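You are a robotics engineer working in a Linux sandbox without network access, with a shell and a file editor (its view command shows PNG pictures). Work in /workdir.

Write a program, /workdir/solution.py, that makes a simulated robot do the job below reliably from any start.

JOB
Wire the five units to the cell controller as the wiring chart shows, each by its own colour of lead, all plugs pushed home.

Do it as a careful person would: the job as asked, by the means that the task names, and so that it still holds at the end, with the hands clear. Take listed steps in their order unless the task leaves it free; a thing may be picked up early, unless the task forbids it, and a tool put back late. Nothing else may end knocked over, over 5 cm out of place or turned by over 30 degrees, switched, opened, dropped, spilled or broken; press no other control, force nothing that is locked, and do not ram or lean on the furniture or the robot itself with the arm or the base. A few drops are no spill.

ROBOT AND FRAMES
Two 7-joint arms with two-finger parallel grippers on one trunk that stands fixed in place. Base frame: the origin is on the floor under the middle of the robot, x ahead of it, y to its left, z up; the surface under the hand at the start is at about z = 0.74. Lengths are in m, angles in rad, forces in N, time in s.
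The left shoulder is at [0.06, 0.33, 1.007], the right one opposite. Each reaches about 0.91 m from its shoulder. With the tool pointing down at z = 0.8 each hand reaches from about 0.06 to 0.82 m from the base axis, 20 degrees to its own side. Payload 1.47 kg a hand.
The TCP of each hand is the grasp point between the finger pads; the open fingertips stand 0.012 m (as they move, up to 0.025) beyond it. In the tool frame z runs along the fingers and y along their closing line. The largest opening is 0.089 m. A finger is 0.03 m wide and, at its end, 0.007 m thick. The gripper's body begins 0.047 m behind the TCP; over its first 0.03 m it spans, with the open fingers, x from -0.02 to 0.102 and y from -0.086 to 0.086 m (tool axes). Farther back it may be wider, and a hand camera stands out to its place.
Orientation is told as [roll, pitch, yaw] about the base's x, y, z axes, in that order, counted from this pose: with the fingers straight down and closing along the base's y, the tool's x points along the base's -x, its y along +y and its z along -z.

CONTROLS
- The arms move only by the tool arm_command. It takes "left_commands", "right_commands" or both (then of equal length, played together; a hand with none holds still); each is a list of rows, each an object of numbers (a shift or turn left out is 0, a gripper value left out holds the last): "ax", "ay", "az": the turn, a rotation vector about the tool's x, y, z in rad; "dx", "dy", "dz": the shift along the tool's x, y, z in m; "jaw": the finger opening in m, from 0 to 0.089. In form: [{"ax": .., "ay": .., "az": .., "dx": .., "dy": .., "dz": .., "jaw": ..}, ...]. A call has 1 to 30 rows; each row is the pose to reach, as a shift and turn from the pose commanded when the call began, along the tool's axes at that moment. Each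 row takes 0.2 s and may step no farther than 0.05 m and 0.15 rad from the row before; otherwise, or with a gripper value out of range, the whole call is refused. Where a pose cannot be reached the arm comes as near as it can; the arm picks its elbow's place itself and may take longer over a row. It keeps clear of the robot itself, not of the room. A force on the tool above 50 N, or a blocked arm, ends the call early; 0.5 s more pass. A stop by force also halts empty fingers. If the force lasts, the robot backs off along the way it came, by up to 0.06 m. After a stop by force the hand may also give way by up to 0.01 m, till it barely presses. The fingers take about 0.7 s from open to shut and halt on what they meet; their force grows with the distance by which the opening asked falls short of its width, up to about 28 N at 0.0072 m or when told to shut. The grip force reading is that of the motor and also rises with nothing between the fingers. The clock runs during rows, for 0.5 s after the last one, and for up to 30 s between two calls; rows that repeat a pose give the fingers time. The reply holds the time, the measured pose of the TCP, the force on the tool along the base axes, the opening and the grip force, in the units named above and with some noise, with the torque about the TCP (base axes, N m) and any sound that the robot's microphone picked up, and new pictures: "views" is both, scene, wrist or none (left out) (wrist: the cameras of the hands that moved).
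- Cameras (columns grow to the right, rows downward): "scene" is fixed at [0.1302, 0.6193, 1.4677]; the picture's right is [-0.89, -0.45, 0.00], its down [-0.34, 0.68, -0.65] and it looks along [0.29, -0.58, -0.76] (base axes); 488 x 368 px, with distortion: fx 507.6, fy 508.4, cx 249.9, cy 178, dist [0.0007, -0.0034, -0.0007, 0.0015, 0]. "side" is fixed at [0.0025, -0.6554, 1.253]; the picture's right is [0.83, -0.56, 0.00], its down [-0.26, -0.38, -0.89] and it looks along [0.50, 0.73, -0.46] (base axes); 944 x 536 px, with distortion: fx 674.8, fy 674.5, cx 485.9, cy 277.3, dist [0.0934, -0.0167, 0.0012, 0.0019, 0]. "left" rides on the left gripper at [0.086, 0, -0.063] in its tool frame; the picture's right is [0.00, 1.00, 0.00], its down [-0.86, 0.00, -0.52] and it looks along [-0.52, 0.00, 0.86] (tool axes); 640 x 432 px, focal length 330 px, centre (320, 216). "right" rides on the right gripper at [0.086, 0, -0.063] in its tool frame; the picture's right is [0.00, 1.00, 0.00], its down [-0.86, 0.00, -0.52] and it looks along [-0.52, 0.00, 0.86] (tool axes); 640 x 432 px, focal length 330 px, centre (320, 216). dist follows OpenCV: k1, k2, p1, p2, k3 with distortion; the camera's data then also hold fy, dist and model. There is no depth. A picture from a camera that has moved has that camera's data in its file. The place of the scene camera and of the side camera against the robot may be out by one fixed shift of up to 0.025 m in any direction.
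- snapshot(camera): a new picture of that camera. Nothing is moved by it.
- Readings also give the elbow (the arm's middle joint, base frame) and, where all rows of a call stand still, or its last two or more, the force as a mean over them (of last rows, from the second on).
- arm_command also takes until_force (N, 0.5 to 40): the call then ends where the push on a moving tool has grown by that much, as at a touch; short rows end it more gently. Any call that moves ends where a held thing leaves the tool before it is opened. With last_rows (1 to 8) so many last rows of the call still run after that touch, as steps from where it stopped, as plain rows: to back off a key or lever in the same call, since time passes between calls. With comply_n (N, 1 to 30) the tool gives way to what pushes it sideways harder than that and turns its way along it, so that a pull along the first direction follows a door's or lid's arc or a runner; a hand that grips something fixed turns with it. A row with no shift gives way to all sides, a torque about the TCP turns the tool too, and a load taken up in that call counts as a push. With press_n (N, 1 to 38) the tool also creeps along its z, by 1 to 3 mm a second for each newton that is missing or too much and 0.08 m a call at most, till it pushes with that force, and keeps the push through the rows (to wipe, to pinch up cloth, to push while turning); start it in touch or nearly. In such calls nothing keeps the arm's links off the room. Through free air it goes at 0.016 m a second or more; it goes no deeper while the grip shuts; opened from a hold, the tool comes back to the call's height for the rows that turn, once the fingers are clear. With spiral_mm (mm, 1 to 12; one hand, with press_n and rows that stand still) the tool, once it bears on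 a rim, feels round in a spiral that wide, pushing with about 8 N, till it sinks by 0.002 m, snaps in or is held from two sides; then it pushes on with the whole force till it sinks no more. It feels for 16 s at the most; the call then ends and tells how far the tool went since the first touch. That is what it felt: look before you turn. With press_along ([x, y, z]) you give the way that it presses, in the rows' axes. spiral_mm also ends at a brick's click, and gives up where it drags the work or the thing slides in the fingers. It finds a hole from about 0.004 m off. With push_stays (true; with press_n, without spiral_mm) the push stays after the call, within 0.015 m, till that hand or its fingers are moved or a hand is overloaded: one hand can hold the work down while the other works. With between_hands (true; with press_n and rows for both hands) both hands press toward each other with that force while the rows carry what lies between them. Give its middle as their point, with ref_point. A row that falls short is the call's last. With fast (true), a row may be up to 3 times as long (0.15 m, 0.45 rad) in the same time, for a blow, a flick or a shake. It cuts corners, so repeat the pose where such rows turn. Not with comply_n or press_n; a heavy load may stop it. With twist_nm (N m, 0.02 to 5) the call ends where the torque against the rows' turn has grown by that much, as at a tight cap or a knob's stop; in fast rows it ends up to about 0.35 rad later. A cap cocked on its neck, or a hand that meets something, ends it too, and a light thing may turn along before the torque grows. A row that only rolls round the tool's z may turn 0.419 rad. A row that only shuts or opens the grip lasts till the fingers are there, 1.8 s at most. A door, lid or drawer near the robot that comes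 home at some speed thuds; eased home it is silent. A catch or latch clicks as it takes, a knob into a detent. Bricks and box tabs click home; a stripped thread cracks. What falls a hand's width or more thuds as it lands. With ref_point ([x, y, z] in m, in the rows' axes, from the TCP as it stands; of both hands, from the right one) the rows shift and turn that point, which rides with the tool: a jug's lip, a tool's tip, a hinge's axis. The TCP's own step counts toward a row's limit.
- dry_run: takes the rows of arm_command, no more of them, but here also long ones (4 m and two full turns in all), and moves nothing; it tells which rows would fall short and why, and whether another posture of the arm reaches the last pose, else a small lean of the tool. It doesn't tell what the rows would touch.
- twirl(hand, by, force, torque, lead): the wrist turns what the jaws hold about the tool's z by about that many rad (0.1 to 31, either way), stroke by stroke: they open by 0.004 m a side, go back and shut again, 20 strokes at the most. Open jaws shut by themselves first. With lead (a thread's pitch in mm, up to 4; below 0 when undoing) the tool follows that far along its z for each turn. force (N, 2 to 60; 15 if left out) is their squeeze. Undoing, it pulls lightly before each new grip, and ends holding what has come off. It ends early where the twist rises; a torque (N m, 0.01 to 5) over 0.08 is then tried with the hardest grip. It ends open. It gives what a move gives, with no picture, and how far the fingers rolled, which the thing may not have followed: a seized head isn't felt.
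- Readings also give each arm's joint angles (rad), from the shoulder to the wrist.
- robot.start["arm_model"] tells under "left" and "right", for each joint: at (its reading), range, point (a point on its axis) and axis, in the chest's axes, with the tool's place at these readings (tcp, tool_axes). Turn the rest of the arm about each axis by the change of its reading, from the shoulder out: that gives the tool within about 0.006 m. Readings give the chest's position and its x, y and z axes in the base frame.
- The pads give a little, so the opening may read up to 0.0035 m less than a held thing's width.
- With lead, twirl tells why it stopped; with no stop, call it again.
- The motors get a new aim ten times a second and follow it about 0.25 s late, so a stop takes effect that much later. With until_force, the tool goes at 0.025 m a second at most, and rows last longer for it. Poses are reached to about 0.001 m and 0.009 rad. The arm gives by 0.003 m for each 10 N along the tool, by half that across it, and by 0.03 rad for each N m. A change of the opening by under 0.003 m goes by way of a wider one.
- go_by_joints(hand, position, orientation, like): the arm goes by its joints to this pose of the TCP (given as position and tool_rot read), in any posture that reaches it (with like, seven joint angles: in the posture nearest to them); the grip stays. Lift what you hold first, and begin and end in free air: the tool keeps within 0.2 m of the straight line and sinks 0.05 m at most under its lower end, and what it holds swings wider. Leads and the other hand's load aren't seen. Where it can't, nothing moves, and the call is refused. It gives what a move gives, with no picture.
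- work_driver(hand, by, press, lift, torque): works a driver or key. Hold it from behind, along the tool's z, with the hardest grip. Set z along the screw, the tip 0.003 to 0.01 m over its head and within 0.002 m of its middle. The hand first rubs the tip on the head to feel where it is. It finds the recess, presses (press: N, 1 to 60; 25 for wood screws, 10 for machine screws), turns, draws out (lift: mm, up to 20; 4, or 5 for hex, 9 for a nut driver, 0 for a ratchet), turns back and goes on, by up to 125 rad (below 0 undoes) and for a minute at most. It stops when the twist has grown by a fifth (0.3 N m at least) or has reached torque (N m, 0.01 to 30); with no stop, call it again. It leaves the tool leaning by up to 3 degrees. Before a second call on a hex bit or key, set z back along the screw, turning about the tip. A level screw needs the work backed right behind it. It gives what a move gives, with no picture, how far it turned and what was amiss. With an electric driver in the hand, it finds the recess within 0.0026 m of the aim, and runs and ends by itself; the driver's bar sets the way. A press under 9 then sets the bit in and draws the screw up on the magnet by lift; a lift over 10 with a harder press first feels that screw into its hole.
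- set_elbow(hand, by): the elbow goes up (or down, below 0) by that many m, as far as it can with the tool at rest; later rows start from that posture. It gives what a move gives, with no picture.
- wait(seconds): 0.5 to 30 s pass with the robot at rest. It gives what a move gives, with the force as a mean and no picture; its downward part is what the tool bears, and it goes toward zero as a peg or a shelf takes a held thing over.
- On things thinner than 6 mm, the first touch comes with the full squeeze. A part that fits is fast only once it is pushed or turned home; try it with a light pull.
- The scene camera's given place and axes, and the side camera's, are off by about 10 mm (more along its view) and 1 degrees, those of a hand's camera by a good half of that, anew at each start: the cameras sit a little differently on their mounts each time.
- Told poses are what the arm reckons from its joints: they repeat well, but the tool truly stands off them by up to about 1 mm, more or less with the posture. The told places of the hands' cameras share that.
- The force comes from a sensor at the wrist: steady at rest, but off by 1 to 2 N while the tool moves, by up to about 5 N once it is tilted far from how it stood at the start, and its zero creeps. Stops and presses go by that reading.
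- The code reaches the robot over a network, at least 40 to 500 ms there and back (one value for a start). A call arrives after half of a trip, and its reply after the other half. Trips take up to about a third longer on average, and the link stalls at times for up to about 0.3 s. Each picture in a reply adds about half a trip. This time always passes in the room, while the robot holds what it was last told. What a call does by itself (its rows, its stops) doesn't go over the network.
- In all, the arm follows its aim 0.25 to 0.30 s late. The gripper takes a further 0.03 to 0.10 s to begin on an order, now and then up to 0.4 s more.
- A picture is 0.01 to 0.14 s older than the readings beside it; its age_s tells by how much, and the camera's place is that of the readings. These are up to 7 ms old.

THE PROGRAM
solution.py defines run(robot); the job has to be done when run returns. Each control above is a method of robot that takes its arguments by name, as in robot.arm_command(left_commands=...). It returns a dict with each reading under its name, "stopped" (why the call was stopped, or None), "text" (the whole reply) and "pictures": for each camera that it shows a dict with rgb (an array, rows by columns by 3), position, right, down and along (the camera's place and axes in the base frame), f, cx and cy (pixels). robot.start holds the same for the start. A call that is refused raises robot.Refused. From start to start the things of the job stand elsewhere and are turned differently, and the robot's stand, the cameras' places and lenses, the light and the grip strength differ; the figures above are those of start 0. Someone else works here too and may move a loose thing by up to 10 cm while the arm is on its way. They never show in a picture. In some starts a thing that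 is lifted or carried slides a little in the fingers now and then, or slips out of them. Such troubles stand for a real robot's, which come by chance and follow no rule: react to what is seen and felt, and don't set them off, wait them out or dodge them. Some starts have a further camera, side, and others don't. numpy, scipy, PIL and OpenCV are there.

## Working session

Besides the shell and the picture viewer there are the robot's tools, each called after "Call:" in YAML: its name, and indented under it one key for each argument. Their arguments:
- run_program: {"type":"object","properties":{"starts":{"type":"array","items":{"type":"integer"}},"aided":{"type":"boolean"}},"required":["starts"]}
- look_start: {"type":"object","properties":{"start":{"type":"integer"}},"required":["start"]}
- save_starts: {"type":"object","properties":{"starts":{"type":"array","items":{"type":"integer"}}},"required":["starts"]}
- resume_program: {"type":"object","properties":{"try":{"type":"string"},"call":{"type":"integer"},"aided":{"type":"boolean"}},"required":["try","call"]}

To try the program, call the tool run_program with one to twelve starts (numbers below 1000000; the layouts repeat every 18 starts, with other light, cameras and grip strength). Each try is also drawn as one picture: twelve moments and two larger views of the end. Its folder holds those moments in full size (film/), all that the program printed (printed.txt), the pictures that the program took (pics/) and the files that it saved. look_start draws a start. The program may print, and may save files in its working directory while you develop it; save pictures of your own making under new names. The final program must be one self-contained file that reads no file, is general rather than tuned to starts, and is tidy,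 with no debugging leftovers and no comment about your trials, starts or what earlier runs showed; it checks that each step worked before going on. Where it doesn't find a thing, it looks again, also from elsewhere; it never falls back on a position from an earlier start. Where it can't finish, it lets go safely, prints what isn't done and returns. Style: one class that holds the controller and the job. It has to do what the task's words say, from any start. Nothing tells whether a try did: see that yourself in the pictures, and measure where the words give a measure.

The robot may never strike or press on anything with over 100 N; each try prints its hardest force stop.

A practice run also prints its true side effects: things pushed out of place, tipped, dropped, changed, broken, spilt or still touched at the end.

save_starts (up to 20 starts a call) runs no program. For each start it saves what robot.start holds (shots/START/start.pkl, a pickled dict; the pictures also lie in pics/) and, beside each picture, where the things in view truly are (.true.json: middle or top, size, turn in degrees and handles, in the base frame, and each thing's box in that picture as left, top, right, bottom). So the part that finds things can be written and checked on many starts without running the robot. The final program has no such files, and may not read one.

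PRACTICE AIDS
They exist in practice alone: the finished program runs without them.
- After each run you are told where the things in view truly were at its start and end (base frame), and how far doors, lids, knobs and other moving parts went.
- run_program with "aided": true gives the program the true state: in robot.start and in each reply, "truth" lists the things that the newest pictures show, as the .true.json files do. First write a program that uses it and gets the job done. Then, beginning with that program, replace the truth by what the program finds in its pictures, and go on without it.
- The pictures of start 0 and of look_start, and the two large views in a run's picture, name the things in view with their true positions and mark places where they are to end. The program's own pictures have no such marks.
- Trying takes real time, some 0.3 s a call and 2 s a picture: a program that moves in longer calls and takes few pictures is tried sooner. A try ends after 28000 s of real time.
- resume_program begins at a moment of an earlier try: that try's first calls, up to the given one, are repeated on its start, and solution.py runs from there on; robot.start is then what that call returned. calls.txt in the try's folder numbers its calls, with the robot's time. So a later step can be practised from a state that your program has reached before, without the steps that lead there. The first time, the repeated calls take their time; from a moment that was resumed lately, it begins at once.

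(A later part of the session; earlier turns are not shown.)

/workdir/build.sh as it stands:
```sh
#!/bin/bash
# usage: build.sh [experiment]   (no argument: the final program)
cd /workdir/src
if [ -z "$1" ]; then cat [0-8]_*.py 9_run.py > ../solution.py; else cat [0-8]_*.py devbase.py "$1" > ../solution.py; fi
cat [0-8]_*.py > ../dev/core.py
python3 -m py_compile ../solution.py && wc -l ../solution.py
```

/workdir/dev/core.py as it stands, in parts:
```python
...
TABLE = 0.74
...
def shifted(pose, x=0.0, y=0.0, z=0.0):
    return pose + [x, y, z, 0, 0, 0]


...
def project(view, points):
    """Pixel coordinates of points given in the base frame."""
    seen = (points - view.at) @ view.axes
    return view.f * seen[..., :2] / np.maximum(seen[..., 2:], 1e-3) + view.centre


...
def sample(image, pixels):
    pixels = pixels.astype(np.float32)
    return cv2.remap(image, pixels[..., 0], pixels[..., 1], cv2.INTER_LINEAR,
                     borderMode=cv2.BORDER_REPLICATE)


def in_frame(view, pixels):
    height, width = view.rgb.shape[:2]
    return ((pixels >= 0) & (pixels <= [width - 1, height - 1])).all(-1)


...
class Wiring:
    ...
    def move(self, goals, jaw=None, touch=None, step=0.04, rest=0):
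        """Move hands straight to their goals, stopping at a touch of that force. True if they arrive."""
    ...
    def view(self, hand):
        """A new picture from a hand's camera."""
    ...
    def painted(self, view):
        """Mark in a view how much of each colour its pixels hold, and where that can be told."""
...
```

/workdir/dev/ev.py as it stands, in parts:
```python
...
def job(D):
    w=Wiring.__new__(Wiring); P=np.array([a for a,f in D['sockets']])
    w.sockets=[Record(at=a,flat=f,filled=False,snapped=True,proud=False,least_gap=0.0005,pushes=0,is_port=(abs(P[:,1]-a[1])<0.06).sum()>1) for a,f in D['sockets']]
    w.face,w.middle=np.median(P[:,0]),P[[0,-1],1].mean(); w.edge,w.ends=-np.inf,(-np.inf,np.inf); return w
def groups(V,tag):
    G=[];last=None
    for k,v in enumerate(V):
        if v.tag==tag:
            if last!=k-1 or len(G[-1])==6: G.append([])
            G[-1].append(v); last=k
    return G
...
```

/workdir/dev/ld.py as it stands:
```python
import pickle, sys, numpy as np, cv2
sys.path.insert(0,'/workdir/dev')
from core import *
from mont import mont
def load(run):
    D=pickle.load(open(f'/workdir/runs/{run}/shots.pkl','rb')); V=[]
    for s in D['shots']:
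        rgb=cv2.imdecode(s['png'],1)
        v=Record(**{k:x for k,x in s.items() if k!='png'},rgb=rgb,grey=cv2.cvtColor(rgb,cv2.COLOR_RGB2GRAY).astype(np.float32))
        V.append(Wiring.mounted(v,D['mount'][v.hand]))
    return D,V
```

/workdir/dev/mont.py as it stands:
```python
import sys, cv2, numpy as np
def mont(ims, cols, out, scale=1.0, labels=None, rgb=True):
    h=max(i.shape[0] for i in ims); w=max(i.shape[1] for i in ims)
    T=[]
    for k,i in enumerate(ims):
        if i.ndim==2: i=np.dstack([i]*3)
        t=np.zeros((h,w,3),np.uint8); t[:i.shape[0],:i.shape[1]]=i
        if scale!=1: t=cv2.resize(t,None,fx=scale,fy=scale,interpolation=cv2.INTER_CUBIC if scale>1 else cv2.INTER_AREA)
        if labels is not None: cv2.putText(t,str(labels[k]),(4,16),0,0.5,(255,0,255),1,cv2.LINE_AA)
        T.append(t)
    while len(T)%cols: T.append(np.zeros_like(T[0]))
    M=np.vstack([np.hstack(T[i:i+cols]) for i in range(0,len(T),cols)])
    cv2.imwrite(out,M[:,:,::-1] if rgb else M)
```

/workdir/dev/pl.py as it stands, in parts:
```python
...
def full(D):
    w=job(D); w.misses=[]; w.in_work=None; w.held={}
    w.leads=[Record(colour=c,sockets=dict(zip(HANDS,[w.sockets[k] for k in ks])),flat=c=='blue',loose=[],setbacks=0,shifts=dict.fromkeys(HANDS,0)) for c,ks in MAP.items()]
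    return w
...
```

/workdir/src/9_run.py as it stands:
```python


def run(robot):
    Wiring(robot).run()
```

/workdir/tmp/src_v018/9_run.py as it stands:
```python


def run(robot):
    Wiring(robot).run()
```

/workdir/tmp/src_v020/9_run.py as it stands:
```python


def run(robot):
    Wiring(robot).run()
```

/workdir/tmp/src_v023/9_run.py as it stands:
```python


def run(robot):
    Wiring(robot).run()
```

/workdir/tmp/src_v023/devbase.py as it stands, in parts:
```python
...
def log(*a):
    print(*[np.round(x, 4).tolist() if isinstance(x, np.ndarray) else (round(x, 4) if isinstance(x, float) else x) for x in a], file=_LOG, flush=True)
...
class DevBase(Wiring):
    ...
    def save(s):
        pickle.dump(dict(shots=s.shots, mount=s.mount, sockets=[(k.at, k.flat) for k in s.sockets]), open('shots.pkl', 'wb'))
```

```bash
cd /workdir; grep -v '^   #' runs/026_start8109/log.txt | sed -n '/== t384/,/== t559/p' | cut -c1-300; sed -n '/== t464/,/== t504/p' runs/026_start8109/log.txt | cut -c1-420; grep -h '^   #' runs/026_start8109/log.txt | grep -v 'as much as was asked\|sank and' | grep 'stopped in' | cut -c1-500
```

```text
== t384 wire green left side roll 0 lean 0.00 cost 0.00 g(65,181,7 h92 p0) right side roll 9 lean 0.00 cost 0.16 g(55,-250,7 h-91 p0) 
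  SECOND left [0.2, -0.7, 0.0]
  SECOND right [-1.3, -0.6, 0.0]
  TAKE right True 0.0161 [-0.004, 0.0, -0.0029]
  TAKE left True 0.0152 [-0.004, 0.0, -0.0024]
  INSERT left True
  INSERT right True
  TRUTH b(214,279,7 h84 p0) b(184,-149,7 h-85 p0) g(15,74,41 h0 p-2) g(14,-147,40 h0 p-1) r(177,157,7 h99 p0) r(111,-268,7 h-81 p0) w(15,-18,41 h0 p-2) w(14,-297,40 h-1 p0) y(153,277,9 h79 p-6) y(237,-142,7 h-101 p0)
  FOUND b(217,278,7 h83 p0)0.88 b(185,-149,7 h-86 p0)0.83 r(179,156,7 h99 p0)0.86 r(111,-269,7 h-79 p0)0.83 y(155,277,10 h79 p5)0.92 y(237,-143,7 h-101 p0)0.91 filled 0001010101 over ['by', 'yr'] views 6
  SEATS - - - -0.3 - -0.0 - -0.8 - -1.1
== t464 shift red left end roll -0 lean 0.35 cost 0.12 r(179,156,7 h99 p0) to >(235,520,7 h9 p0) 0.32
  SECOND left [-0.5, 0.2, 0.0]
  TAKE left True 0.0299 [0.0, 0.0, 0.0039]
  BLOCKED ['left'] 3 [True]
  BLOCKED ['left'] 4 [True]
  TRUTH b(214,279,7 h84 p0) b(185,-149,7 h-75 p0) g(15,74,41 h0 p-2) g(14,-147,40 h0 p-1) r(170,151,7 h65 p0) r(110,-266,7 h109 p0) w(15,-18,41 h0 p-2) w(14,-297,40 h-1 p0) y(142,260,7 h50 p0) y(224,-133,7 h-90 p0)
  FOUND b(216,278,7 h84 p0)0.89 b(186,-149,7 h-76 p0)0.85 r(172,152,7 h116 p0)0.87 r(109,-267,7 h-87 p0)0.83 y(145,260,7 h49 p0)0.90 y(224,-134,7 h-90 p0)0.90 filled 0001010101 over [] views 6
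  SEATS - - - -0.4 - -0.1 - -0.6 - -0.8
== t504 shift red left side roll 0 lean 0.00 cost 0.00 r(172,152,7 h116 p0) to >(200,510,7 h96 p0) 0.39
  SECOND left [0.5, -0.1, 0.0]
  TAKE left True 0.0152 [-0.004, 0.0, -0.0021]
  TRUTH b(214,279,7 h84 p0) b(185,-149,7 h-75 p0) g(15,74,41 h0 p-1) g(14,-146,40 h-2 p0) r(200,510,7 h72 p0) r(130,86,7 h116 p0) w(15,-18,40 h0 p-1) w(14,-297,40 h-1 p0) y(142,260,7 h49 p0) y(224,-133,7 h-90 p0)
  FOUND b(216,278,7 h84 p0)0.88 b(186,-149,7 h-76 p0)0.83 r(202,511,7 h96 p0)0.93 r(132,86,7 h-75 p0)0.85 y(145,260,7 h48 p0)0.90 y(224,-134,7 h-90 p0)0.87 filled 0001010101 over ['ry'] views 6
  SEATS - - - -0.3 - 0.0 - -0.9 - -1.5
== t559 wire red left side roll 0 lean 0.00 cost 0.00 r(202,511,7 h96 p0) right side roll 0 lean 0.00 cost 0.00 r(132,86,7 h-75 p0) 
== t464 shift red left end roll -0 lean 0.35 cost 0.12 r(179,156,7 h99 p0) to >(235,520,7 h9 p0) 0.32
   #282 t472.9 r(0.3543 -0.5282 0.9496|0.00 0.01 -0.80)F[0.2, 0.1, 0.3] w0.0889 J0.8,-0.9,-1.0,2.3,-0.8,1.5,-2.2   
   #283 t474.8 l(0.2193 0.4924 0.9597|-0.00 -0.00 0.15)F[-0.2, 0.2, -0.3] w0.0889 J0.8,-1.7,-0.7,2.6,-0.9,2.1,-2.6 {'hand': 'left'}  
   #284 t477.5 l(0.3066 0.1334 0.8794|0.01 0.35 0.16)F[0.2, 0.0, -0.2] w0.0396 J1.9,-0.8,-1.3,2.4,-0.5,1.3,-1.9   
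   #285 t478.8 l(0.3068 0.1334 0.8313|0.00 0.36 0.16)F[-0.2, 0.3, -0.3] w0.0396 J2.0,-0.8,-1.4,2.5,-0.5,1.2,-2.0   
  SECOND left [-0.5, 0.2, 0.0]
   #287 t480.4 l(0.2789 0.1295 0.7893|0.01 0.36 0.16)F[-0.1, 0.3, -0.4] w0.0396 J2.0,-0.7,-1.5,2.6,-0.6,1.0,-1.9   
   #288 t482.2 l(0.2781 0.1296 0.7652|0.00 0.36 0.16)F[-0.2, 0.2, -0.3] w0.0396 J2.1,-0.7,-1.6,2.6,-0.6,0.9,-1.9 {'until_force': 6}  
   #289 t483.7 l(0.2773 0.1291 0.7516|0.00 0.36 0.16)F[0.0, 0.4, 1.1] w0.0396 J2.2,-0.7,-1.7,2.6,-0.7,0.9,-1.9 {'until_force': 3.5}  
   #290 t485.2 l(0.2771 0.1286 0.7523|0.00 0.36 0.16)F[-0.4, -0.7, 2.2] w0.0299 J2.2,-0.7,-1.7,2.6,-0.7,0.9,-1.9   
  TAKE left True 0.0299 [0.0, 0.0, 0.0039]
   #291 t486.7 l(0.2799 0.1296 0.7599|0.00 0.36 0.16)F[-0.1, 0.2, -0.4] w0.0304 J2.1,-0.7,-1.7,2.6,-0.6,0.9,-1.9 {'until_force': 4} stopped in row 2 (left hand): the force on the tool changed by as much as was asked; the commanded p {'stopped in row 2 (left hand)': "the force on the tool changed by as much as was asked; the commanded pose now lies on the row's line, as far along as the tool got"}
   #292 t487.9 l(0.2846 0.1300 0.7727|0.00 0.35 0.16)F[-0.3, 0.1, -0.6] w0.0304 J2.1,-0.7,-1.6,2.6,-0.6,1.0,-1.9 {'until_force': 4}  
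   #293 t488.9 l(0.2846 0.1298 0.7726|0.00 0.35 0.16)F[6.5, -27.2, -1.9] w0.0308 J2.1,-0.7,-1.6,2.6,-0.6,1.0,-1.9 {'until_force': 3} stopped in row 1 (left hand): the force on the tool changed by as much as was asked; the commanded p {'stopped in row 1 (left hand)': "the force on the tool changed by as much as was asked; the commanded pose now lies on the row's line, as far along as the tool got"}
  BLOCKED ['left'] 3 [True]
   #294 t489.7 l(0.2999 0.1130 0.7836|-0.14 0.29 0.07)F[-3.3, 0.4, -2.4] w0.0293 J2.0,-0.8,-1.5,2.6,-0.7,0.9,-2.0 {'until_force': 4} stopped in row 1 (left hand): the force on the tool passed its limit at 125 N (the readings are from {'stopped in row 1 (left hand)': 'the force on the tool passed its limit at 125 N (the readings are from after the stop); the commanded pose is now the measured one'}
  BLOCKED ['left'] 4 [True]
   #295 t492.3 l(0.2854 0.1312 0.7588|0.05 0.34 0.15)F[-0.1, -0.1, 0.4] w0.0293 J2.2,-0.7,-1.7,2.5,-0.6,1.0,-1.9 {'until_force': 2.5} stopped in row 10 (left hand): the force on the tool changed by as much as was asked; the commanded  {'stopped in row 10 (left hand)': "the force on the tool changed by as much as was asked; the commanded pose now lies on the row's line, as far along as the tool got"}
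   #296 t493.9 l(0.2854 0.1313 0.7588|0.06 0.34 0.16)F[-0.1, 0.2, -0.4] w0.0396 J2.2,-0.7,-1.7,2.5,-0.6,1.0,-1.9   
   #297 t495.0 l(0.3086 0.1307 0.8208|0.06 0.34 0.15)F[0.4, 0.3, -0.4] w0.0396 J2.1,-0.7,-1.5,2.4,-0.5,1.2,-2.0   
   #298 t496.1 l(0.2984 0.1301 0.8798|0.06 0.34 0.16)F[-0.2, 0.1, -0.4] w0.0396 J1.9,-0.7,-1.2,2.4,-0.5,1.3,-1.9   
   #299 t499.0 l(0.4153 0.1110 0.9495|0.01 0.45 0.11)F[-0.3, 0.1, -0.3] w0.0889 J2.4,-0.7,-1.6,1.8,-0.4,1.6,-2.1 r(0.4142 -0.1679 0.9509|0.00 0.45 -0.10)F[-0.1, -0.2, 0.1] w0.0889 J2.2,-0.5,-1.7,1.9,-0.2,1.6,-2.4   
   #302 t501.7 l(0.3143 0.2901 0.9709|0.01 0.25 0.25)F[0.0, 0.3, -0.4] w0.0889 J1.4,-1.0,-0.9,2.4,-0.5,1.7,-2.1 r(0.3138 -0.3484 0.9699|0.00 0.25 -0.25)F[0.2, -0.4, 0.3] w0.0889 J1.1,-0.9,-0.9,2.4,-0.5,1.7,-2.4   
   #305 t504.2 l(0.2247 0.1312 0.9297|0.01 -0.09 0.01)F[0.1, 0.5, -0.4] w0.0889 J1.6,-0.9,-0.5,2.7,-0.5,1.3,-1.7 r(0.2234 -0.1878 0.9302|0.00 -0.10 0.00)F[0.0, -0.3, 0.5] w0.0889 J1.2,-1.1,-0.3,2.8,-0.4,1.4,-2.0   
  TRUTH b(214,279,7 h84 p0) b(185,-149,7 h-75 p0) g(15,74,41 h0 p-2) g(14,-147,40 h0 p-1) r(170,151,7 h65 p0) r(110,-266,7 h109 p0) w(15,-18,41 h0 p-2) w(14,-297,40 h-1 p0) y(142,260,7 h50 p0) y(224,-133,7 h-90 p0)
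  FOUND b(216,278,7 h84 p0)0.89 b(186,-149,7 h-76 p0)0.85 r(172,152,7 h116 p0)0.87 r(109,-267,7 h-87 p0)0.83 y(145,260,7 h49 p0)0.90 y(224,-134,7 h-90 p0)0.90 filled 0001010101 over [] views 6
  SEATS - - - -0.4 - -0.1 - -0.6 - -0.8
== t504 shift red left side roll 0 lean 0.00 cost 0.00 r(172,152,7 h116 p0) to >(200,510,7 h96 p0) 0.39
   #294 t489.7 l(0.2999 0.1130 0.7836|-0.14 0.29 0.07)F[-3.3, 0.4, -2.4] w0.0293 J2.0,-0.8,-1.5,2.6,-0.7,0.9,-2.0 {'until_force': 4} stopped in row 1 (left hand): the force on the tool passed its limit at 125 N (the readings are from {'stopped in row 1 (left hand)': 'the force on the tool passed its limit at 125 N (the readings are from after the stop); the commanded pose is now the measured one'}
```

```bash
cd /workdir; cat > dev/jolts.py <<'E'
import glob,re,numpy as np,sys
n=0;tot={}
for f in sorted(sum([glob.glob('/workdir/runs/%s*/log.txt'%a) for a in sys.argv[1:]],[])):
    step=''
    for l in open(f):
        if l.startswith('==') or l.startswith('--'):
            step=l[:75].strip(); k=('end' if ' end roll' in l else 'side')+l.split()[2] if l.startswith('==') and len(l.split())>3 else 'x'; tot[k]=tot.get(k,0)+1
        if l.startswith('   #') and 'press_n' not in l:
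            for m in re.finditer(r'([lr])\(([^)]*)\)F\[([^\]]*)\] w([\d.]+)',l):
                F=np.array(eval(m[3]))
                if np.linalg.norm(F)>9 or 'passed its limit' in l: print(f.split('/')[3],step,'|',l.split()[0],m[0], 'LIMIT '+re.search(r'at (\d+) N',l)[1] if 'passed its limit' in l else '')
print(tot)
E
python3 dev/jolts.py 01[3-9] 02 | cut -c1-220; grep -v '^   #' runs/026_start8105/log.txt | grep -E '^==|^--|TRUTH' | sed -E 's/[bgwy]\([^)]*\) ?//g' | cut -c1-150 | head -24
```

```text
026_start8109 == t464 shift red left end roll -0 lean 0.35 cost 0.12 r(179,156,7 h99 p0) | #293 l(0.2846 0.1298 0.7726|0.00 0.35 0.16)F[6.5, -27.2, -1.9] w0.0308 
026_start8109 == t464 shift red left end roll -0 lean 0.35 cost 0.12 r(179,156,7 h99 p0) | #294 l(0.2999 0.1130 0.7836|-0.14 0.29 0.07)F[-3.3, 0.4, -2.4] w0.0293 LIMIT 125
{'sidew(33,-168,7': 1, 'sider(21,-303,7': 1, 'sider(8,121,7': 1, 'sideg(33,379,7': 1, 'sider(24,-264,7': 1, 'sideg(15,-46,7': 1, 'sidew(12,-149,7': 1, 'sidewire': 261, 'endshift': 87, 'sideshift': 199, 'x': 79, 'sidepush
  TRUTH r(120,267,7 h80 p0) r(121,-158,7 h-95 p0) 
-- relay yellow ['>(107,360,7 h0 p0)', '>(130,-68,7 h0 p0)']
  TRUTH r(120,267,7 h80 p0) r(121,-158,7 h-95 p0) 
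-- relay blue ['>(66,236,7 h0 p0)', '>(89,-195,7 h0 p0)']
  TRUTH r(120,267,7 h80 p0) r(121,-158,7 h-95 p0) 
-- relay red ['>(82,341,7 h0 p0)', '>(79,-86,7 h0 p0)']
  TRUTH r(82,342,7 h88 p0) r(79,-85,7 h-89 p0) 
-- scrambled t240
== t240 wire blue left side roll 0 lean 0.00 cost 0.00 right side roll 0 lean 0.00 cost 0.00 
  TRUTH r(83,368,8 h61 p-1) r(76,-31,7 h-73 p0) 
== t341 shift red right side roll 0 lean 0.00 cost 0.00 r(76,-31,7 h-73 p0) to >(70,-370,7 h-89 p0) 0.28
  TRUTH r(128,78,8 h-86 p-1) r(68,-332,7 h120 p0) 
== t399 shift yellow left side roll 0 lean 0.00 cost 0.00 to >(125,370,7 h86 p0) 0.10
  TRUTH r(128,82,8 h-61 p0) r(68,-331,7 h113 p0) 
== t448 wire yellow left side roll 0 lean 0.00 cost 0.00 right side roll 0 lean 0.00 cost 0.00 
  TRUTH r(128,82,8 h-57 p0) r(68,-331,7 h112 p0) 
== t538 shift white right end roll 0 lean -0.35 cost 0.08 to >(95,-380,7 h-3 p0) 0.55
  TRUTH r(128,82,8 h-124 p-1) r(68,-331,7 h134 p0) 
== t585 shift white right side roll 0 lean 0.00 cost 0.00 to >(105,-460,7 h-96 p0) 0.18
  TRUTH r(128,82,8 h-132 p-1) r(68,-331,7 h9 p0) 
== t628 wire white left side roll -13 lean 0.00 cost 0.45 right side roll 0 lean 0.00 cost 0.00 
  TRUTH r(128,83,8 h-48 p0) r(68,-330,7 h17 p0) 
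== t666 shift white left end roll -0 lean -0.35 cost 0.08 to >(90,-40,7 h-2 p0) 0.06
  TRUTH r(128,83,8 h-48 p0) r(66,-331,7 h-5 p0) 
```

```bash
cd /workdir; sed -n '/== t859/,/== t921/p' runs/026_start8112/log.txt | sed -E 's/ J[-0-9.,]*//g' | cut -c1-260
```

```text
== t859 wire blue left side roll 5 lean 0.00 cost 0.20 b(240,247,7 h94 p0) right side roll 0 lean 0.00 cost 0.00 b(205,-179,7 h-86 p0) 
   #427 t864.0 l(0.3450 0.3315 0.9600|-0.00 0.00 0.00)F[0.3, -0.4, 0.3] w0.0888 {'hand': 'left'}  
   #428 t866.8 r(0.3454 0.0918 0.9599|0.00 0.00 0.00)F[0.3, -0.8, -0.1] w0.0888 {'hand': 'right'}  
   #429 t870.2 l(0.2233 0.2170 0.8792|0.09 -0.00 1.64)F[0.6, 0.2, 0.5] w0.0216 r(0.2501 -0.2030 0.8798|0.00 0.00 -1.49)F[0.3, -0.7, -0.1] w0.0216   
   #430 t871.8 l(0.2228 0.2166 0.8299|0.09 -0.00 1.63)F[0.3, -0.1, 0.4] w0.0216 r(0.2506 -0.2031 0.8306|0.00 0.00 -1.49)F[-0.6, 0.0, 0.4] w0.0216   
  SECOND left [0.2, 0.3, 0.0]
  SECOND right [-1.1, -0.0, 0.0]
   #433 t874.5 l(0.2158 0.2167 0.7830|0.09 -0.00 1.64)F[0.3, 0.0, 0.3] w0.0216   
   #434 t876.6 l(0.2159 0.2169 0.7585|0.09 -0.00 1.64)F[0.4, -0.1, 0.5] w0.0216 {'until_force': 6}  
   #435 t877.9 l(0.2168 0.2160 0.7596|0.09 -0.00 1.65)F[0.6, 0.1, 0.7] w0.0216   
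   #436 t879.6 l(0.2160 0.2163 0.7450|0.09 -0.00 1.65)F[0.2, 0.1, 0.4] w0.0216 {'until_force': 3.5}  
   #437 t881.1 l(0.2162 0.2162 0.7452|0.09 -0.00 1.65)F[0.2, 0.0, 0.5] w0.0156   
  TAKE left True 0.0156 [-0.004, 0.0, -0.003]
   #438 t882.4 r(0.2495 -0.2029 0.7829|-0.00 -0.00 -1.50)F[0.5, 0.1, -0.2] w0.0216   
   #439 t884.7 r(0.2496 -0.2030 0.7591|0.00 0.00 -1.50)F[-0.2, -0.2, -0.2] w0.0216 {'until_force': 6}  
   #440 t886.4 r(0.2494 -0.2034 0.7453|0.00 0.00 -1.50)F[-0.1, -0.1, 0.5] w0.0216 {'until_force': 3.5}  
   #441 t887.9 r(0.2492 -0.2032 0.7454|0.00 0.00 -1.50)F[0.1, 0.0, 0.4] w0.0152   
  TAKE right True 0.0152 [-0.004, 0.0, -0.0027]
   #442 t891.7 l(0.2217 0.2090 0.8098|0.09 -0.00 1.65)F[0.1, 0.0, 0.3] w0.0000 r(0.2491 -0.1947 0.8104|0.00 0.00 -1.50)F[0.2, -0.6, 0.1] w0.0152 {'until_force': 4} stopped in row 4 (left hand): the held thing left the tool; the commanded pose is now the measur
  BLOCKED ['left', 'right'] 4 [False, True]
  PUTBACK
   #443 t893.2 l(0.2217 0.2091 0.8097|0.09 -0.00 1.65)F[0.0, 0.0, 0.5] w0.0220   
   #444 t894.4 l(0.2222 0.2089 0.8251|0.09 0.00 1.65)F[0.3, -0.2, 0.2] w0.0220   
   #445 t895.6 l(0.2124 0.2092 0.8803|0.08 0.00 1.65)F[0.2, 0.1, 0.2] w0.0220   
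   #446 t898.3 l(0.3551 0.4730 0.9503|0.00 0.00 0.80)F[0.5, -0.1, 0.8] w0.0220   
   #447 t899.4 r(0.2489 -0.1949 0.8102|0.00 0.00 -1.50)F[0.3, -0.5, 0.2] w0.0148 {'until_force': 4}  
   #448 t902.4 r(0.2486 -0.1953 0.7565|0.00 0.00 -1.50)F[0.0, -0.2, -0.3] w0.0148 {'until_force': 4}  
   #449 t904.5 r(0.2486 -0.1953 0.7455|0.00 0.00 -1.50)F[0.2, -0.3, 0.4] w0.0148 {'until_force': 2.5} stopped in row 3 (right hand): the force on the tool changed by as much as was asked; the commanded  {'stopped in row 3 (right hand)': "the force on the tool 
   #450 t905.9 r(0.2488 -0.1950 0.7455|0.00 0.00 -1.50)F[0.2, -0.4, 0.4] w0.0148 {'until_force': 2.5} stopped in row 1 (right hand): the force on the tool changed by as much as was asked; the commanded  {'stopped in row 1 (right hand)': "the force on the tool 
   #451 t907.6 r(0.2488 -0.1950 0.7456|0.00 0.00 -1.50)F[0.0, -0.5, 0.1] w0.0220   
   #452 t908.8 r(0.2484 -0.1956 0.8247|0.00 0.00 -1.50)F[0.0, -0.6, -0.4] w0.0220   
   #453 t910.1 r(0.2387 -0.1949 0.8801|0.00 0.00 -1.50)F[0.2, -0.1, 0.2] w0.0220   
   #454 t914.1 l(0.4151 0.1128 0.9501|0.00 0.45 0.10)F[-0.3, 0.7, 0.2] w0.0888 r(0.4162 -0.1682 0.9495|-0.00 0.45 -0.10)F[0.2, 0.2, 0.4] w0.0888   
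   #457 t917.4 l(0.3147 0.2929 0.9705|0.00 0.26 0.25)F[0.1, 0.2, 0.5] w0.0888 r(0.3150 -0.3475 0.9700|-0.00 0.25 -0.25)F[0.4, -0.3, 0.3] w0.0888   
   #460 t920.7 l(0.2245 0.1325 0.9303|0.00 -0.10 0.00)F[0.9, 0.0, 0.5] w0.0888 r(0.2253 -0.1887 0.9293|-0.01 -0.10 -0.00)F[0.0, -0.3, 0.1] w0.0888   
  TRUTH b(239,257,7 h96 p0) b(206,-173,7 h-86 p0) g(15,74,41 h0 p-1) g(16,-147,41 h0 p-2) r(15,-64,40 h0 p0) r(15,-222,40 h0 p-1) w(16,-18,40 h0 p-1) w(16,-296,41 h-1 p-3) y(16,213,41 h0 p-3) y(16,28,41 h0 p-2)
  FOUND b(238,255,7 h95 p0)0.89 b(206,-172,7 h-86 p0)0.88 filled 0101111111 over [] views 6
  SEATS - 0.9 - 0.1 0.3 -0.3 0.2 0.6 0.1 -0.9
== t921 wire blue left side roll 5 lean 0.00 cost 0.22 b(238,255,7 h95 p0) right side roll 0 lean 0.00 cost 0.00 b(206,-172,7 h-86 p0) 
```

```bash
cd /workdir; sed -n '288,296p' runs/026_start8109/calls.txt; cat > src/exp9.py <<'E'
def run(robot):
    d = DevBase(robot)
    h='left'
    d.view(h); robot.snapshot(camera='scene')
    try: robot.snapshot(camera='side')
    except Exception as e: log(e)
    d.state=d.robot.wait(seconds=0.5)
    for k in range(4):
        d.move({h:shifted(d.aim[h],-0.002,0.012,0)},touch=3,step=0.02)
        d.view(h)
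        log([ (t['name'],t['centre']) for t in d.robot.last_truth or [] if 'red' in t['name']])
    d.save()
E
./build.sh exp9.py
```

```text
288 482.2 s arm_command
289 483.7 s arm_command
290 485.2 s arm_command
291 486.7 s arm_command
292 487.9 s arm_command
293 488.9 s arm_command
294 489.7 s arm_command
295 492.3 s arm_command
296 493.9 s arm_command
1287 ../solution.py
```

Call:
resume_program:
  try: "026_start8109"
  call: 292
  aided: true

```text
start 8109: the program ran to its end; ended at 496 s after 12 calls; force stops 0; side effects: io red lead a is still touched; io yellow lead is still touched; picture: runs/027_start8109/film.png
truly, at the start (base frame, m): blue lead middle [0.27, 0.124, 0.743]; blue plug middle [0.305, 0.337, 0.747], turned -9.0 degrees; blue plug middle [0.236, -0.089, 0.747], turned 175.0 degrees; yellow lead middle [0.245, -0.083, 0.745]; yellow plug middle [0.212, 0.127, 0.747], turned 20.0 degrees; yellow plug middle [0.238, -0.297, 0.747], turned 176.0 degrees; green lead middle [0.417, -0.065, 0.743]; green plug middle [0.436, 0.149, 0.747], turned -4.0 degrees; green plug middle [0.397, -0.279, 0.747], turned 179.0 degrees; red lead middle [0.355, 0.061, 0.743]; red plug middle [0.363, 0.276, 0.747], turned -2.0 degrees; red plug middle [0.347, -0.153, 0.747], turned 178.0 degrees; white lead middle [0.404, -0.122, 0.745]; white plug middle [0.384, 0.09, 0.747], turned -2.0 degrees; white plug middle [0.445, -0.333, 0.747], turned -169.0 degrees; wiring chart middle [0.706, 0.019, 0.873], turned -83.0 degrees
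truly, at the end (base frame, m): blue lead middle [0.24, 0.037, 0.745]; blue plug middle [0.24, 0.252, 0.747], turned -6.0 degrees; blue plug middle [0.269, -0.177, 0.747], turned -170.0 degrees; yellow lead middle [0.253, 0.096, 0.759]; yellow plug middle [0.364, 0.248, 0.749], turned -122.0 degrees; yellow plug middle [0.232, -0.105, 0.747], turned 153.0 degrees; green lead middle [0.339, -0.062, 0.76]; green plug middle [0.439, 0.046, 0.781], turned -90.0 degrees; green plug middle [0.44, -0.175, 0.78], turned -90.0 degrees; red lead middle [0.308, -0.036, 0.749]; red plug middle [0.275, 0.176, 0.767], turned 9.0 degrees; red plug middle [0.336, -0.249, 0.747], turned -173.0 degrees; white lead middle [0.351, -0.185, 0.765]; white plug middle [0.439, -0.046, 0.781], turned -90.0 degrees; white plug middle [0.44, -0.325, 0.78], turned -91.0 degrees; wiring chart middle [0.706, 0.019, 0.873], turned -83.0 degrees
```

```bash
cd /workdir; sed -E 's/ J[-0-9.,]*//g' runs/027_start8109/log.txt | cut -c1-260; ls runs/027_start8109/pics; python3 - <<'E'
import cv2,glob,numpy as np
f=sorted(glob.glob('runs/027_start8109/pics/*.png'))
f=[x for x in f if 'left' in x]
ims=[cv2.imread(x) for x in f[-5:]]+[cv2.imread(sorted(glob.glob('runs/026_start8109/pics/*left.png'),key=lambda x:abs(int(x.split('/')[-1][:3])-300))[0])]
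cv2.imwrite('tmp/m.png',np.vstack([np.hstack(ims[:3]),np.hstack(ims[3:6])]))
E
```

```text
   #2 t489.9 l(0.2845 0.1300 0.7725|0.00 0.35 0.16)F[-0.2, 0.3, -0.6] w0.0312 r(0.3544 -0.5280 0.9496|0.00 0.00 -0.80)F[0.1, -0.1, 0.2] w0.0889 {'seconds': 0.5}  
   #3 t491.1 l(0.2820 0.1414 0.7725|0.00 0.35 0.15)F[-0.3, 0.1, -0.9] w0.0312 {'until_force': 3}  
[('red lead', [0.313, -0.071, 0.749]), ('red plug', [0.281, 0.14, 0.767]), ('red plug', [0.341, -0.284, 0.747])]
   #5 t492.6 l(0.2798 0.1541 0.7723|0.00 0.35 0.15)F[-0.2, 0.0, -0.9] w0.0312 {'until_force': 3}  
[('red lead', [0.311, -0.059, 0.749]), ('red plug', [0.279, 0.152, 0.767]), ('red plug', [0.339, -0.272, 0.747])]
   #7 t494.3 l(0.2783 0.1660 0.7722|0.00 0.35 0.16)F[-0.2, 0.3, -0.7] w0.0312 {'until_force': 3}  
[('red lead', [0.31, -0.047, 0.749]), ('red plug', [0.277, 0.164, 0.767]), ('red plug', [0.337, -0.26, 0.747])]
   #9 t495.8 l(0.2762 0.1772 0.7718|0.00 0.35 0.15)F[-0.1, 0.1, -0.9] w0.0312 {'until_force': 3}  
[('red lead', [0.308, -0.036, 0.749]), ('red plug', [0.275, 0.176, 0.767]), ('red plug', [0.336, -0.249, 0.747])]
335_left.json
335_left.png
336_scene.json
336_scene.png
337_side.json
337_side.png
340_left.json
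340_left.png
342_left.json
342_left.png
344_left.json
344_left.png
346_left.json
346_left.png
```

View /workdir/tmp/m.png

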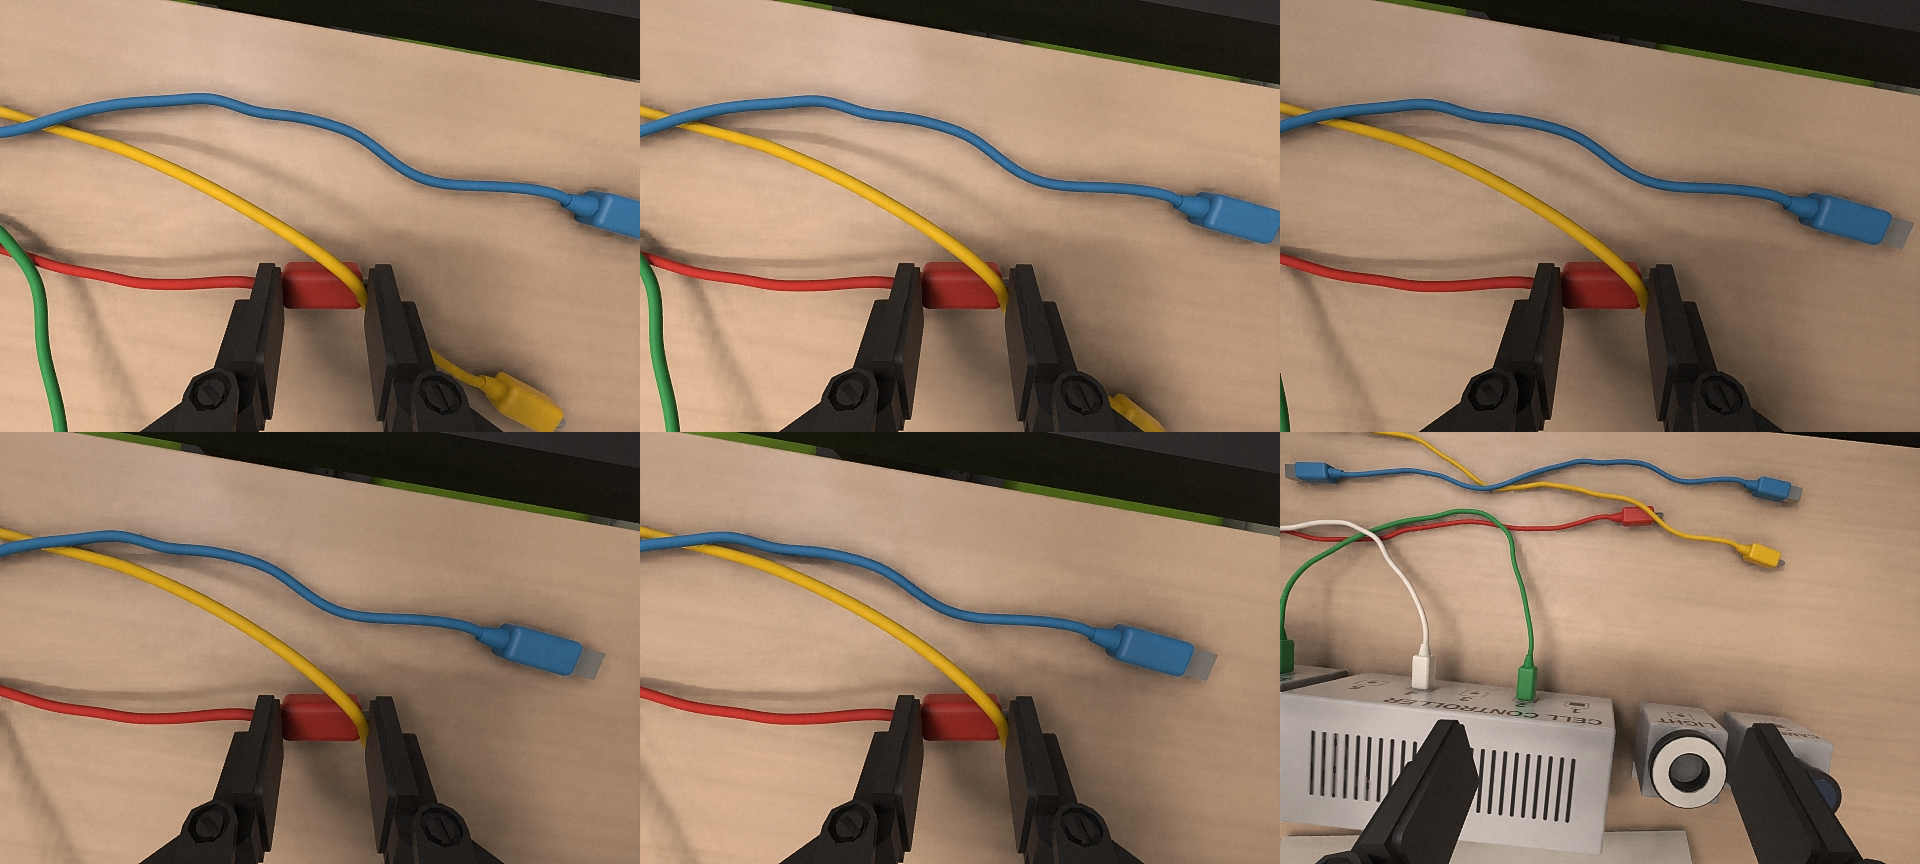

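```bash
cd /workdir; cat dev/ev.py; for r in 8102 8103; do grep -v '^   #' runs/026_start$r/log.txt | sed -n '/-- scrambled/,$p' | grep -E '^==|FOUND' | head -16 | cut -c1-260; grep -B3 -- '-- scrambled' runs/026_start$r/log.txt | grep FOUND; done
```

```text
import sys,time; sys.path.insert(0,'/workdir/dev')
from ld import *
def job(D):
    w=Wiring.__new__(Wiring); P=np.array([a for a,f in D['sockets']])
    w.sockets=[Record(at=a,flat=f,filled=False,snapped=True,proud=False,least_gap=0.0005,pushes=0,is_port=(abs(P[:,1]-a[1])<0.06).sum()>1) for a,f in D['sockets']]
    w.face,w.middle=np.median(P[:,0]),P[[0,-1],1].mean(); w.edge,w.ends=-np.inf,(-np.inf,np.inf); return w
def groups(V,tag):
    G=[];last=None
    for k,v in enumerate(V):
        if v.tag==tag:
            if last!=k-1 or len(G[-1])==6: G.append([])
            G[-1].append(v); last=k
    return G
def truth(views):
    T=[]
    for v in views:
        for t in v.truth or []:
            if 'plug' in t['name']:
                p=Record(colour=t['name'].split()[0],at=np.array(t['centre']),heading=np.radians(t['yaw']+90),tilt=t['tilt'])
                if all(q.colour!=p.colour or np.linalg.norm(p.at-q.at)>0.01 for q in T): T.append(p)
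    return T
def err(p,T):
    t=min([t for t in T if t.colour==p.colour],key=lambda t:np.linalg.norm(t.at-p.at),default=None)
    if t is None: return 'no truth',None
    e=turn(0,0,t.heading).T@(p.at-t.at)*1000
    return '%s m%.2f v%d (%.1f %.1f %.1f h%.0f p%.0f/%d)'%(p.colour[0],p.match,p.views,*e,np.degrees((p.heading-t.heading+np.pi)%(2*np.pi)-np.pi),np.degrees(p.pitch),t.tilt-90),t
if __name__=='__main__':
  for r in sys.argv[1:]:
    D,V=load(r); w=job(D)
    for G in groups(V,'look'):
        if w.edge<0: w.find_edges([w.painted(v) for v in G]); print('edge',round(w.face-w.edge,3),np.round(np.array(w.ends)-w.middle,3))
        t0=time.time(); G=[w.painted(v) for v in G]; t1=time.time()
        S={h:w.slice_at(G,h) for h in LEVELS}; t2=time.time()
        P=[p for c in TONES for p in w.find_plugs(G,S,c,c=='blue')]; T=truth(G)
        E=[err(p,T) for p in P]
        print(r,G[0].n,'t %.1f %.1f %.1f'%(t1-t0,t2-t1,time.time()-t2),' '.join(e[0] for e,p in zip(E,P) if p.colour=='white' or p.match<0.8 or e[1] is None or np.linalg.norm(p.at-e[1].at)>0.003+0.002*p.flat or abs(np.sin((p.heading-e[1].heading)/2))>0.04),len(P),'MISSED',[(t.colour,t.at.tolist()) for t in T if t.at[2]<0.775 and not any(e[1] is t for e in E)])
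== t219 wire red left side roll 0 lean 0.00 cost 0.00 r(166,253,7 h106 p0) right side roll 0 lean 0.00 cost 0.00 r(145,-173,7 h-92 p0) 
  FOUND b(70,273,7 h90 p0)0.90 b(75,-155,7 h-91 p0)0.86 g(172,183,7 h98 p0)0.86 g(128,-241,7 h-72 p0)0.85 w(106,308,7 h100 p0)0.93 w(32,-115,7 h-80 p0)0.88 y(121,194,7 h81 p0)0.91 y(172,-229,7 h-86 p0)0.91 filled 0000001010 over ['bw', 'yg'] views 6
== t316 wire green left side roll 0 lean 0.00 cost 0.00 g(172,183,7 h98 p0) right side roll 0 lean 0.00 cost 0.00 g(128,-241,7 h-72 p0) 
  FOUND b(70,273,7 h90 p0)0.89 b(75,-155,7 h-91 p0)0.87 w(106,308,7 h100 p0)0.92 w(32,-115,7 h-79 p0)0.87 y(120,191,7 h89 p0)0.91 y(173,-230,7 h-85 p0)0.92 filled 0001001110 over ['wb'] views 6
== t394 shift white left side roll 0 lean 0.00 cost 0.00 w(106,308,7 h100 p0) to >(125,410,7 h100 p0) 0.28
  FOUND b(71,274,7 h90 p0)0.89 b(75,-155,7 h-92 p0)0.86 w(126,410,7 h100 p0)0.93 w(49,-13,7 h-79 p0)0.88 y(121,192,7 h89 p0)0.91 y(173,-230,7 h-85 p0)0.92 filled 0001001110 over ['wb'] views 6
== t437 shift white right end roll 0 lean -0.35 cost 0.09 w(49,-13,7 h-79 p0) to >(85,-10,7 h6 p0) 0.06
  FOUND b(71,274,7 h88 p0)0.89 b(75,-155,7 h-91 p0)0.88 w(126,412,7 h100 p0)0.93 w(85,-13,7 h-88 p0)0.85 y(121,192,7 h89 p0)0.92 y(173,-229,7 h-85 p0)0.90 filled 0001001110 over ['wb'] views 6
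== t476 wire white left side roll 0 lean 0.00 cost 0.00 w(126,412,7 h100 p0) right side roll 0 lean 0.00 cost 0.00 w(85,-13,7 h-88 p0) 
  FOUND b(104,197,7 h91 p0)0.88 b(95,-206,7 h-54 p0)0.83 y(127,168,7 h83 p0)0.91 y(178,-254,7 h-87 p0)0.91 filled 0001011111 over [] views 6
== t569 shift blue left side roll 0 lean 0.00 cost 0.45 b(104,197,7 h91 p0) to >(110,510,7 h91 p0) 0.24
  FOUND b(103,197,7 h91 p0)0.88 b(95,-206,7 h-54 p0)0.83 y(128,168,7 h85 p0)0.91 y(178,-255,7 h-87 p0)0.91 filled 0001011111 over [] views 6
== t602 shift blue left end roll -0 lean 0.35 cost 0.52 b(103,197,7 h91 p0) to >(110,510,7 h1 p0) 0.24
  FOUND b(129,393,7 h102 p0)0.91 b(112,-20,14 h-126 p3)0.87 y(126,172,7 h82 p0)0.90 y(181,-251,7 h-95 p0)0.91 filled 0001011111 over [] views 6
== t653 shift blue left side roll 0 lean 0.00 cost 0.00 b(129,393,7 h102 p0) to >(130,480,7 h92 p0) 0.07
  FOUND b(130,391,7 h98 p0)0.91 b(110,-19,15 h-125 p2)0.87 y(126,172,7 h82 p0)0.90 y(181,-251,7 h-95 p0)0.91 filled 0001011111 over [] views 6
  FOUND b(71,273,7 h90 p0)0.89 b(75,-155,7 h-92 p0)0.86 g(174,191,7 h101 p0)0.87 g(99,-229,7 h-84 p0)0.86 r(166,253,7 h106 p0)0.88 r(145,-173,7 h-92 p0)0.85 w(107,308,7 h100 p0)0.92 w(32,-115,7 h-80 p0)0.88 y(121,194,7 h83 p0)0.91 y(171,-228,7 h-92 p0)0.91 filled 0000000000 over ['bw', 'rg', 'ry'] views 6
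== t223 wire white left side roll 0 lean 0.00 cost 0.00 w(164,267,7 h96 p0) right side roll 0 lean 0.00 cost 0.00 w(107,-160,7 h-85 p0) 
  FOUND b(168,367,7 h81 p0)0.89 b(220,-61,7 h-92 p0)0.89 g(206,370,7 h103 p0)0.90 g(109,-47,7 h-66 p0)0.89 r(102,347,7 h87 p0)0.91 r(144,-80,7 h-102 p0)0.91 w(164,267,7 h96 p0)0.87 w(107,-160,7 h-85 p0)0.90 y(165,121,7 h111 p0)0.91 y(71,-296,7 h-79 p0)0.92 fil
== t259 shift white right side roll 0 lean 0.00 cost 0.00 w(107,-160,7 h-85 p0) to >(120,-180,7 h-84 p0) 0.05
  FOUND b(168,367,7 h81 p0)0.88 b(219,-61,7 h-93 p0)0.88 g(203,358,7 h103 p0)0.91 g(114,-61,7 h-67 p0)0.87 r(102,347,7 h87 p0)0.90 r(144,-80,7 h-102 p0)0.89 w(163,250,7 h96 p0)0.87 w(120,-179,7 h-84 p0)0.91 y(164,110,7 h104 p0)0.91 y(68,-306,7 h-79 p0)0.92 fil
== t297 wire white left side roll 0 lean 0.00 cost 0.00 w(163,250,7 h96 p0) right side roll 0 lean 0.00 cost 0.00 w(120,-179,7 h-84 p0) 
  FOUND b(168,367,7 h81 p0)0.90 b(219,-61,7 h-92 p0)0.91 g(215,165,7 h109 p0)0.90 g(96,-236,9 h-54 p9)0.88 r(115,221,7 h86 p0)0.90 r(149,-202,7 h-115 p0)0.89 y(181,-70,7 h116 p0)0.90 y(3,-459,7 h-61 p0)0.91 filled 0000010001 over ['gb', 'gr'] views 6
== t382 shift red right end roll 0 lean -0.35 cost 0.13 r(149,-202,7 h-115 p0) to >(165,-190,7 h-7 p0) 0.04
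  FOUND b(168,367,7 h81 p0)0.89 b(220,-61,7 h-93 p0)0.90 g(216,164,7 h112 p0)0.91 g(100,-220,9 h-45 p8)0.92 r(115,232,7 h92 p0)0.90 r(160,-191,7 h-113 p0)0.90 y(186,-58,7 h110 p0)0.90 y(10,-447,7 h-64 p0)0.92 filled 0000010001 over ['gb'] views 6
== t430 wire red left side roll 0 lean 0.00 cost 0.00 r(115,232,7 h92 p0) right side roll 0 lean 0.00 cost 0.00 r(160,-191,7 h-113 p0) 
  FOUND b(168,367,7 h81 p0)0.89 b(220,-61,7 h-93 p0)0.90 g(207,161,12 h119 p6)0.90 g(99,-228,7 h-41 p0)0.89 y(173,-64,7 h110 p0)0.91 y(8,-448,7 h-50 p0)0.92 filled 0000011011 over ['gb'] views 6
== t532 shift yellow right side roll 0 lean 0.00 cost 0.00 y(8,-448,7 h-50 p0) to >(195,-480,7 h-93 p0) 0.30
  FOUND b(168,367,7 h81 p0)0.89 b(220,-61,7 h-92 p0)0.87 g(207,160,12 h119 p5)0.90 g(99,-228,7 h-42 p0)0.90 y(174,-64,7 h111 p0)0.91 y(195,-482,7 h-99 p0)0.93 filled 0000011011 over ['gb'] views 6
== t581 wire yellow left side roll 0 lean 0.00 cost 0.00 y(174,-64,7 h111 p0) right side roll 0 lean 0.00 cost 0.00 y(195,-482,7 h-99 p0) 
  FOUND b(168,367,7 h81 p0)0.89 b(219,-61,7 h-92 p0)0.88 g(207,160,12 h119 p6)0.89 g(99,-69,13 h-110 p1)0.79 filled 0100111011 over ['gb'] views 6
== t681 shift green left side roll 0 lean 0.00 cost 0.00 g(207,160,12 h119 p0) to >(215,330,7 h106 p0) 0.31
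  FOUND b(168,368,7 h81 p0)0.90 b(219,-60,7 h-94 p0)0.89 g(205,155,7 h138 p0)0.90 g(99,-70,14 h-109 p2)0.79 filled 0100111011 over ['gb'] views 6
  FOUND b(168,368,7 h82 p0)0.88 b(219,-61,7 h-93 p0)0.89 g(206,371,7 h103 p0)0.91 g(108,-46,7 h-67 p0)0.89 r(102,348,7 h87 p0)0.89 r(144,-80,7 h-103 p0)0.91 w(164,267,7 h96 p0)0.87 w(107,-160,7 h-85 p0)0.90 y(165,122,7 h111 p0)0.90 y(70,-296,7 h-79 p0)0.92 filled 0000000000 over ['gb', 'gr', 'ry', 'wb', 'wr', 'wy'] views 6
```

```bash
cd /workdir; cat dev/ld.py; cat > dev/top.py <<'E'
"""top.py RUN:k,k,k ... : rectified top views (median of the looks' views at cable height)"""
from ev import *
def top(w,G,h=0.008,res=0.001):
    x,y=np.mgrid[0.03:-0.29:-res,0.62:-0.62:-res]
    P=np.dstack([w.face+x,w.middle+y,np.full_like(x,TABLE+h)])
    out=np.zeros(P.shape); best=np.full(P.shape[:2],9.0)
    for v in G:
        px=project(v,P); w.painted(v)
        ok=in_frame(v,px)&(sample(v.fingers.astype(np.uint8),px)==0)
        d=np.where(ok,np.linalg.norm(P-v.at,axis=2)*(1+0.0*v.n),9)
        m=d<best; out[m]=sample(v.rgb,px)[m]; best[m]=d[m]
    return out.astype(np.uint8)
if __name__=='__main__':
    ims=[];L=[]
    for a in sys.argv[1:]:
        r,ks=a.split(':'); D,V=load(r); w=job(D); G=groups(V,'look')
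        for k in ks.split(','):
            ims.append(top(w,G[int(k)][:2] if 0 else G[int(k)])[:,100:-100]); L.append(r+':'+k)
    mont(ims,2,'/workdir/tmp/a.png',0.9,labels=L)
E
cd dev; python3 top.py 026_start8102:3,5,7,8,10,15 026_start8103:3,5,6,8,10,12
```

```text
import pickle, sys, numpy as np, cv2
sys.path.insert(0,'/workdir/dev')
from core import *
from mont import mont
def load(run):
    D=pickle.load(open(f'/workdir/runs/{run}/shots.pkl','rb')); V=[]
    for s in D['shots']:
        rgb=cv2.imdecode(s['png'],1)
        v=Record(**{k:x for k,x in s.items() if k!='png'},rgb=rgb,grey=cv2.cvtColor(rgb,cv2.COLOR_RGB2GRAY).astype(np.float32))
        V.append(Wiring.mounted(v,D['mount'][v.hand]))
    return D,V
```

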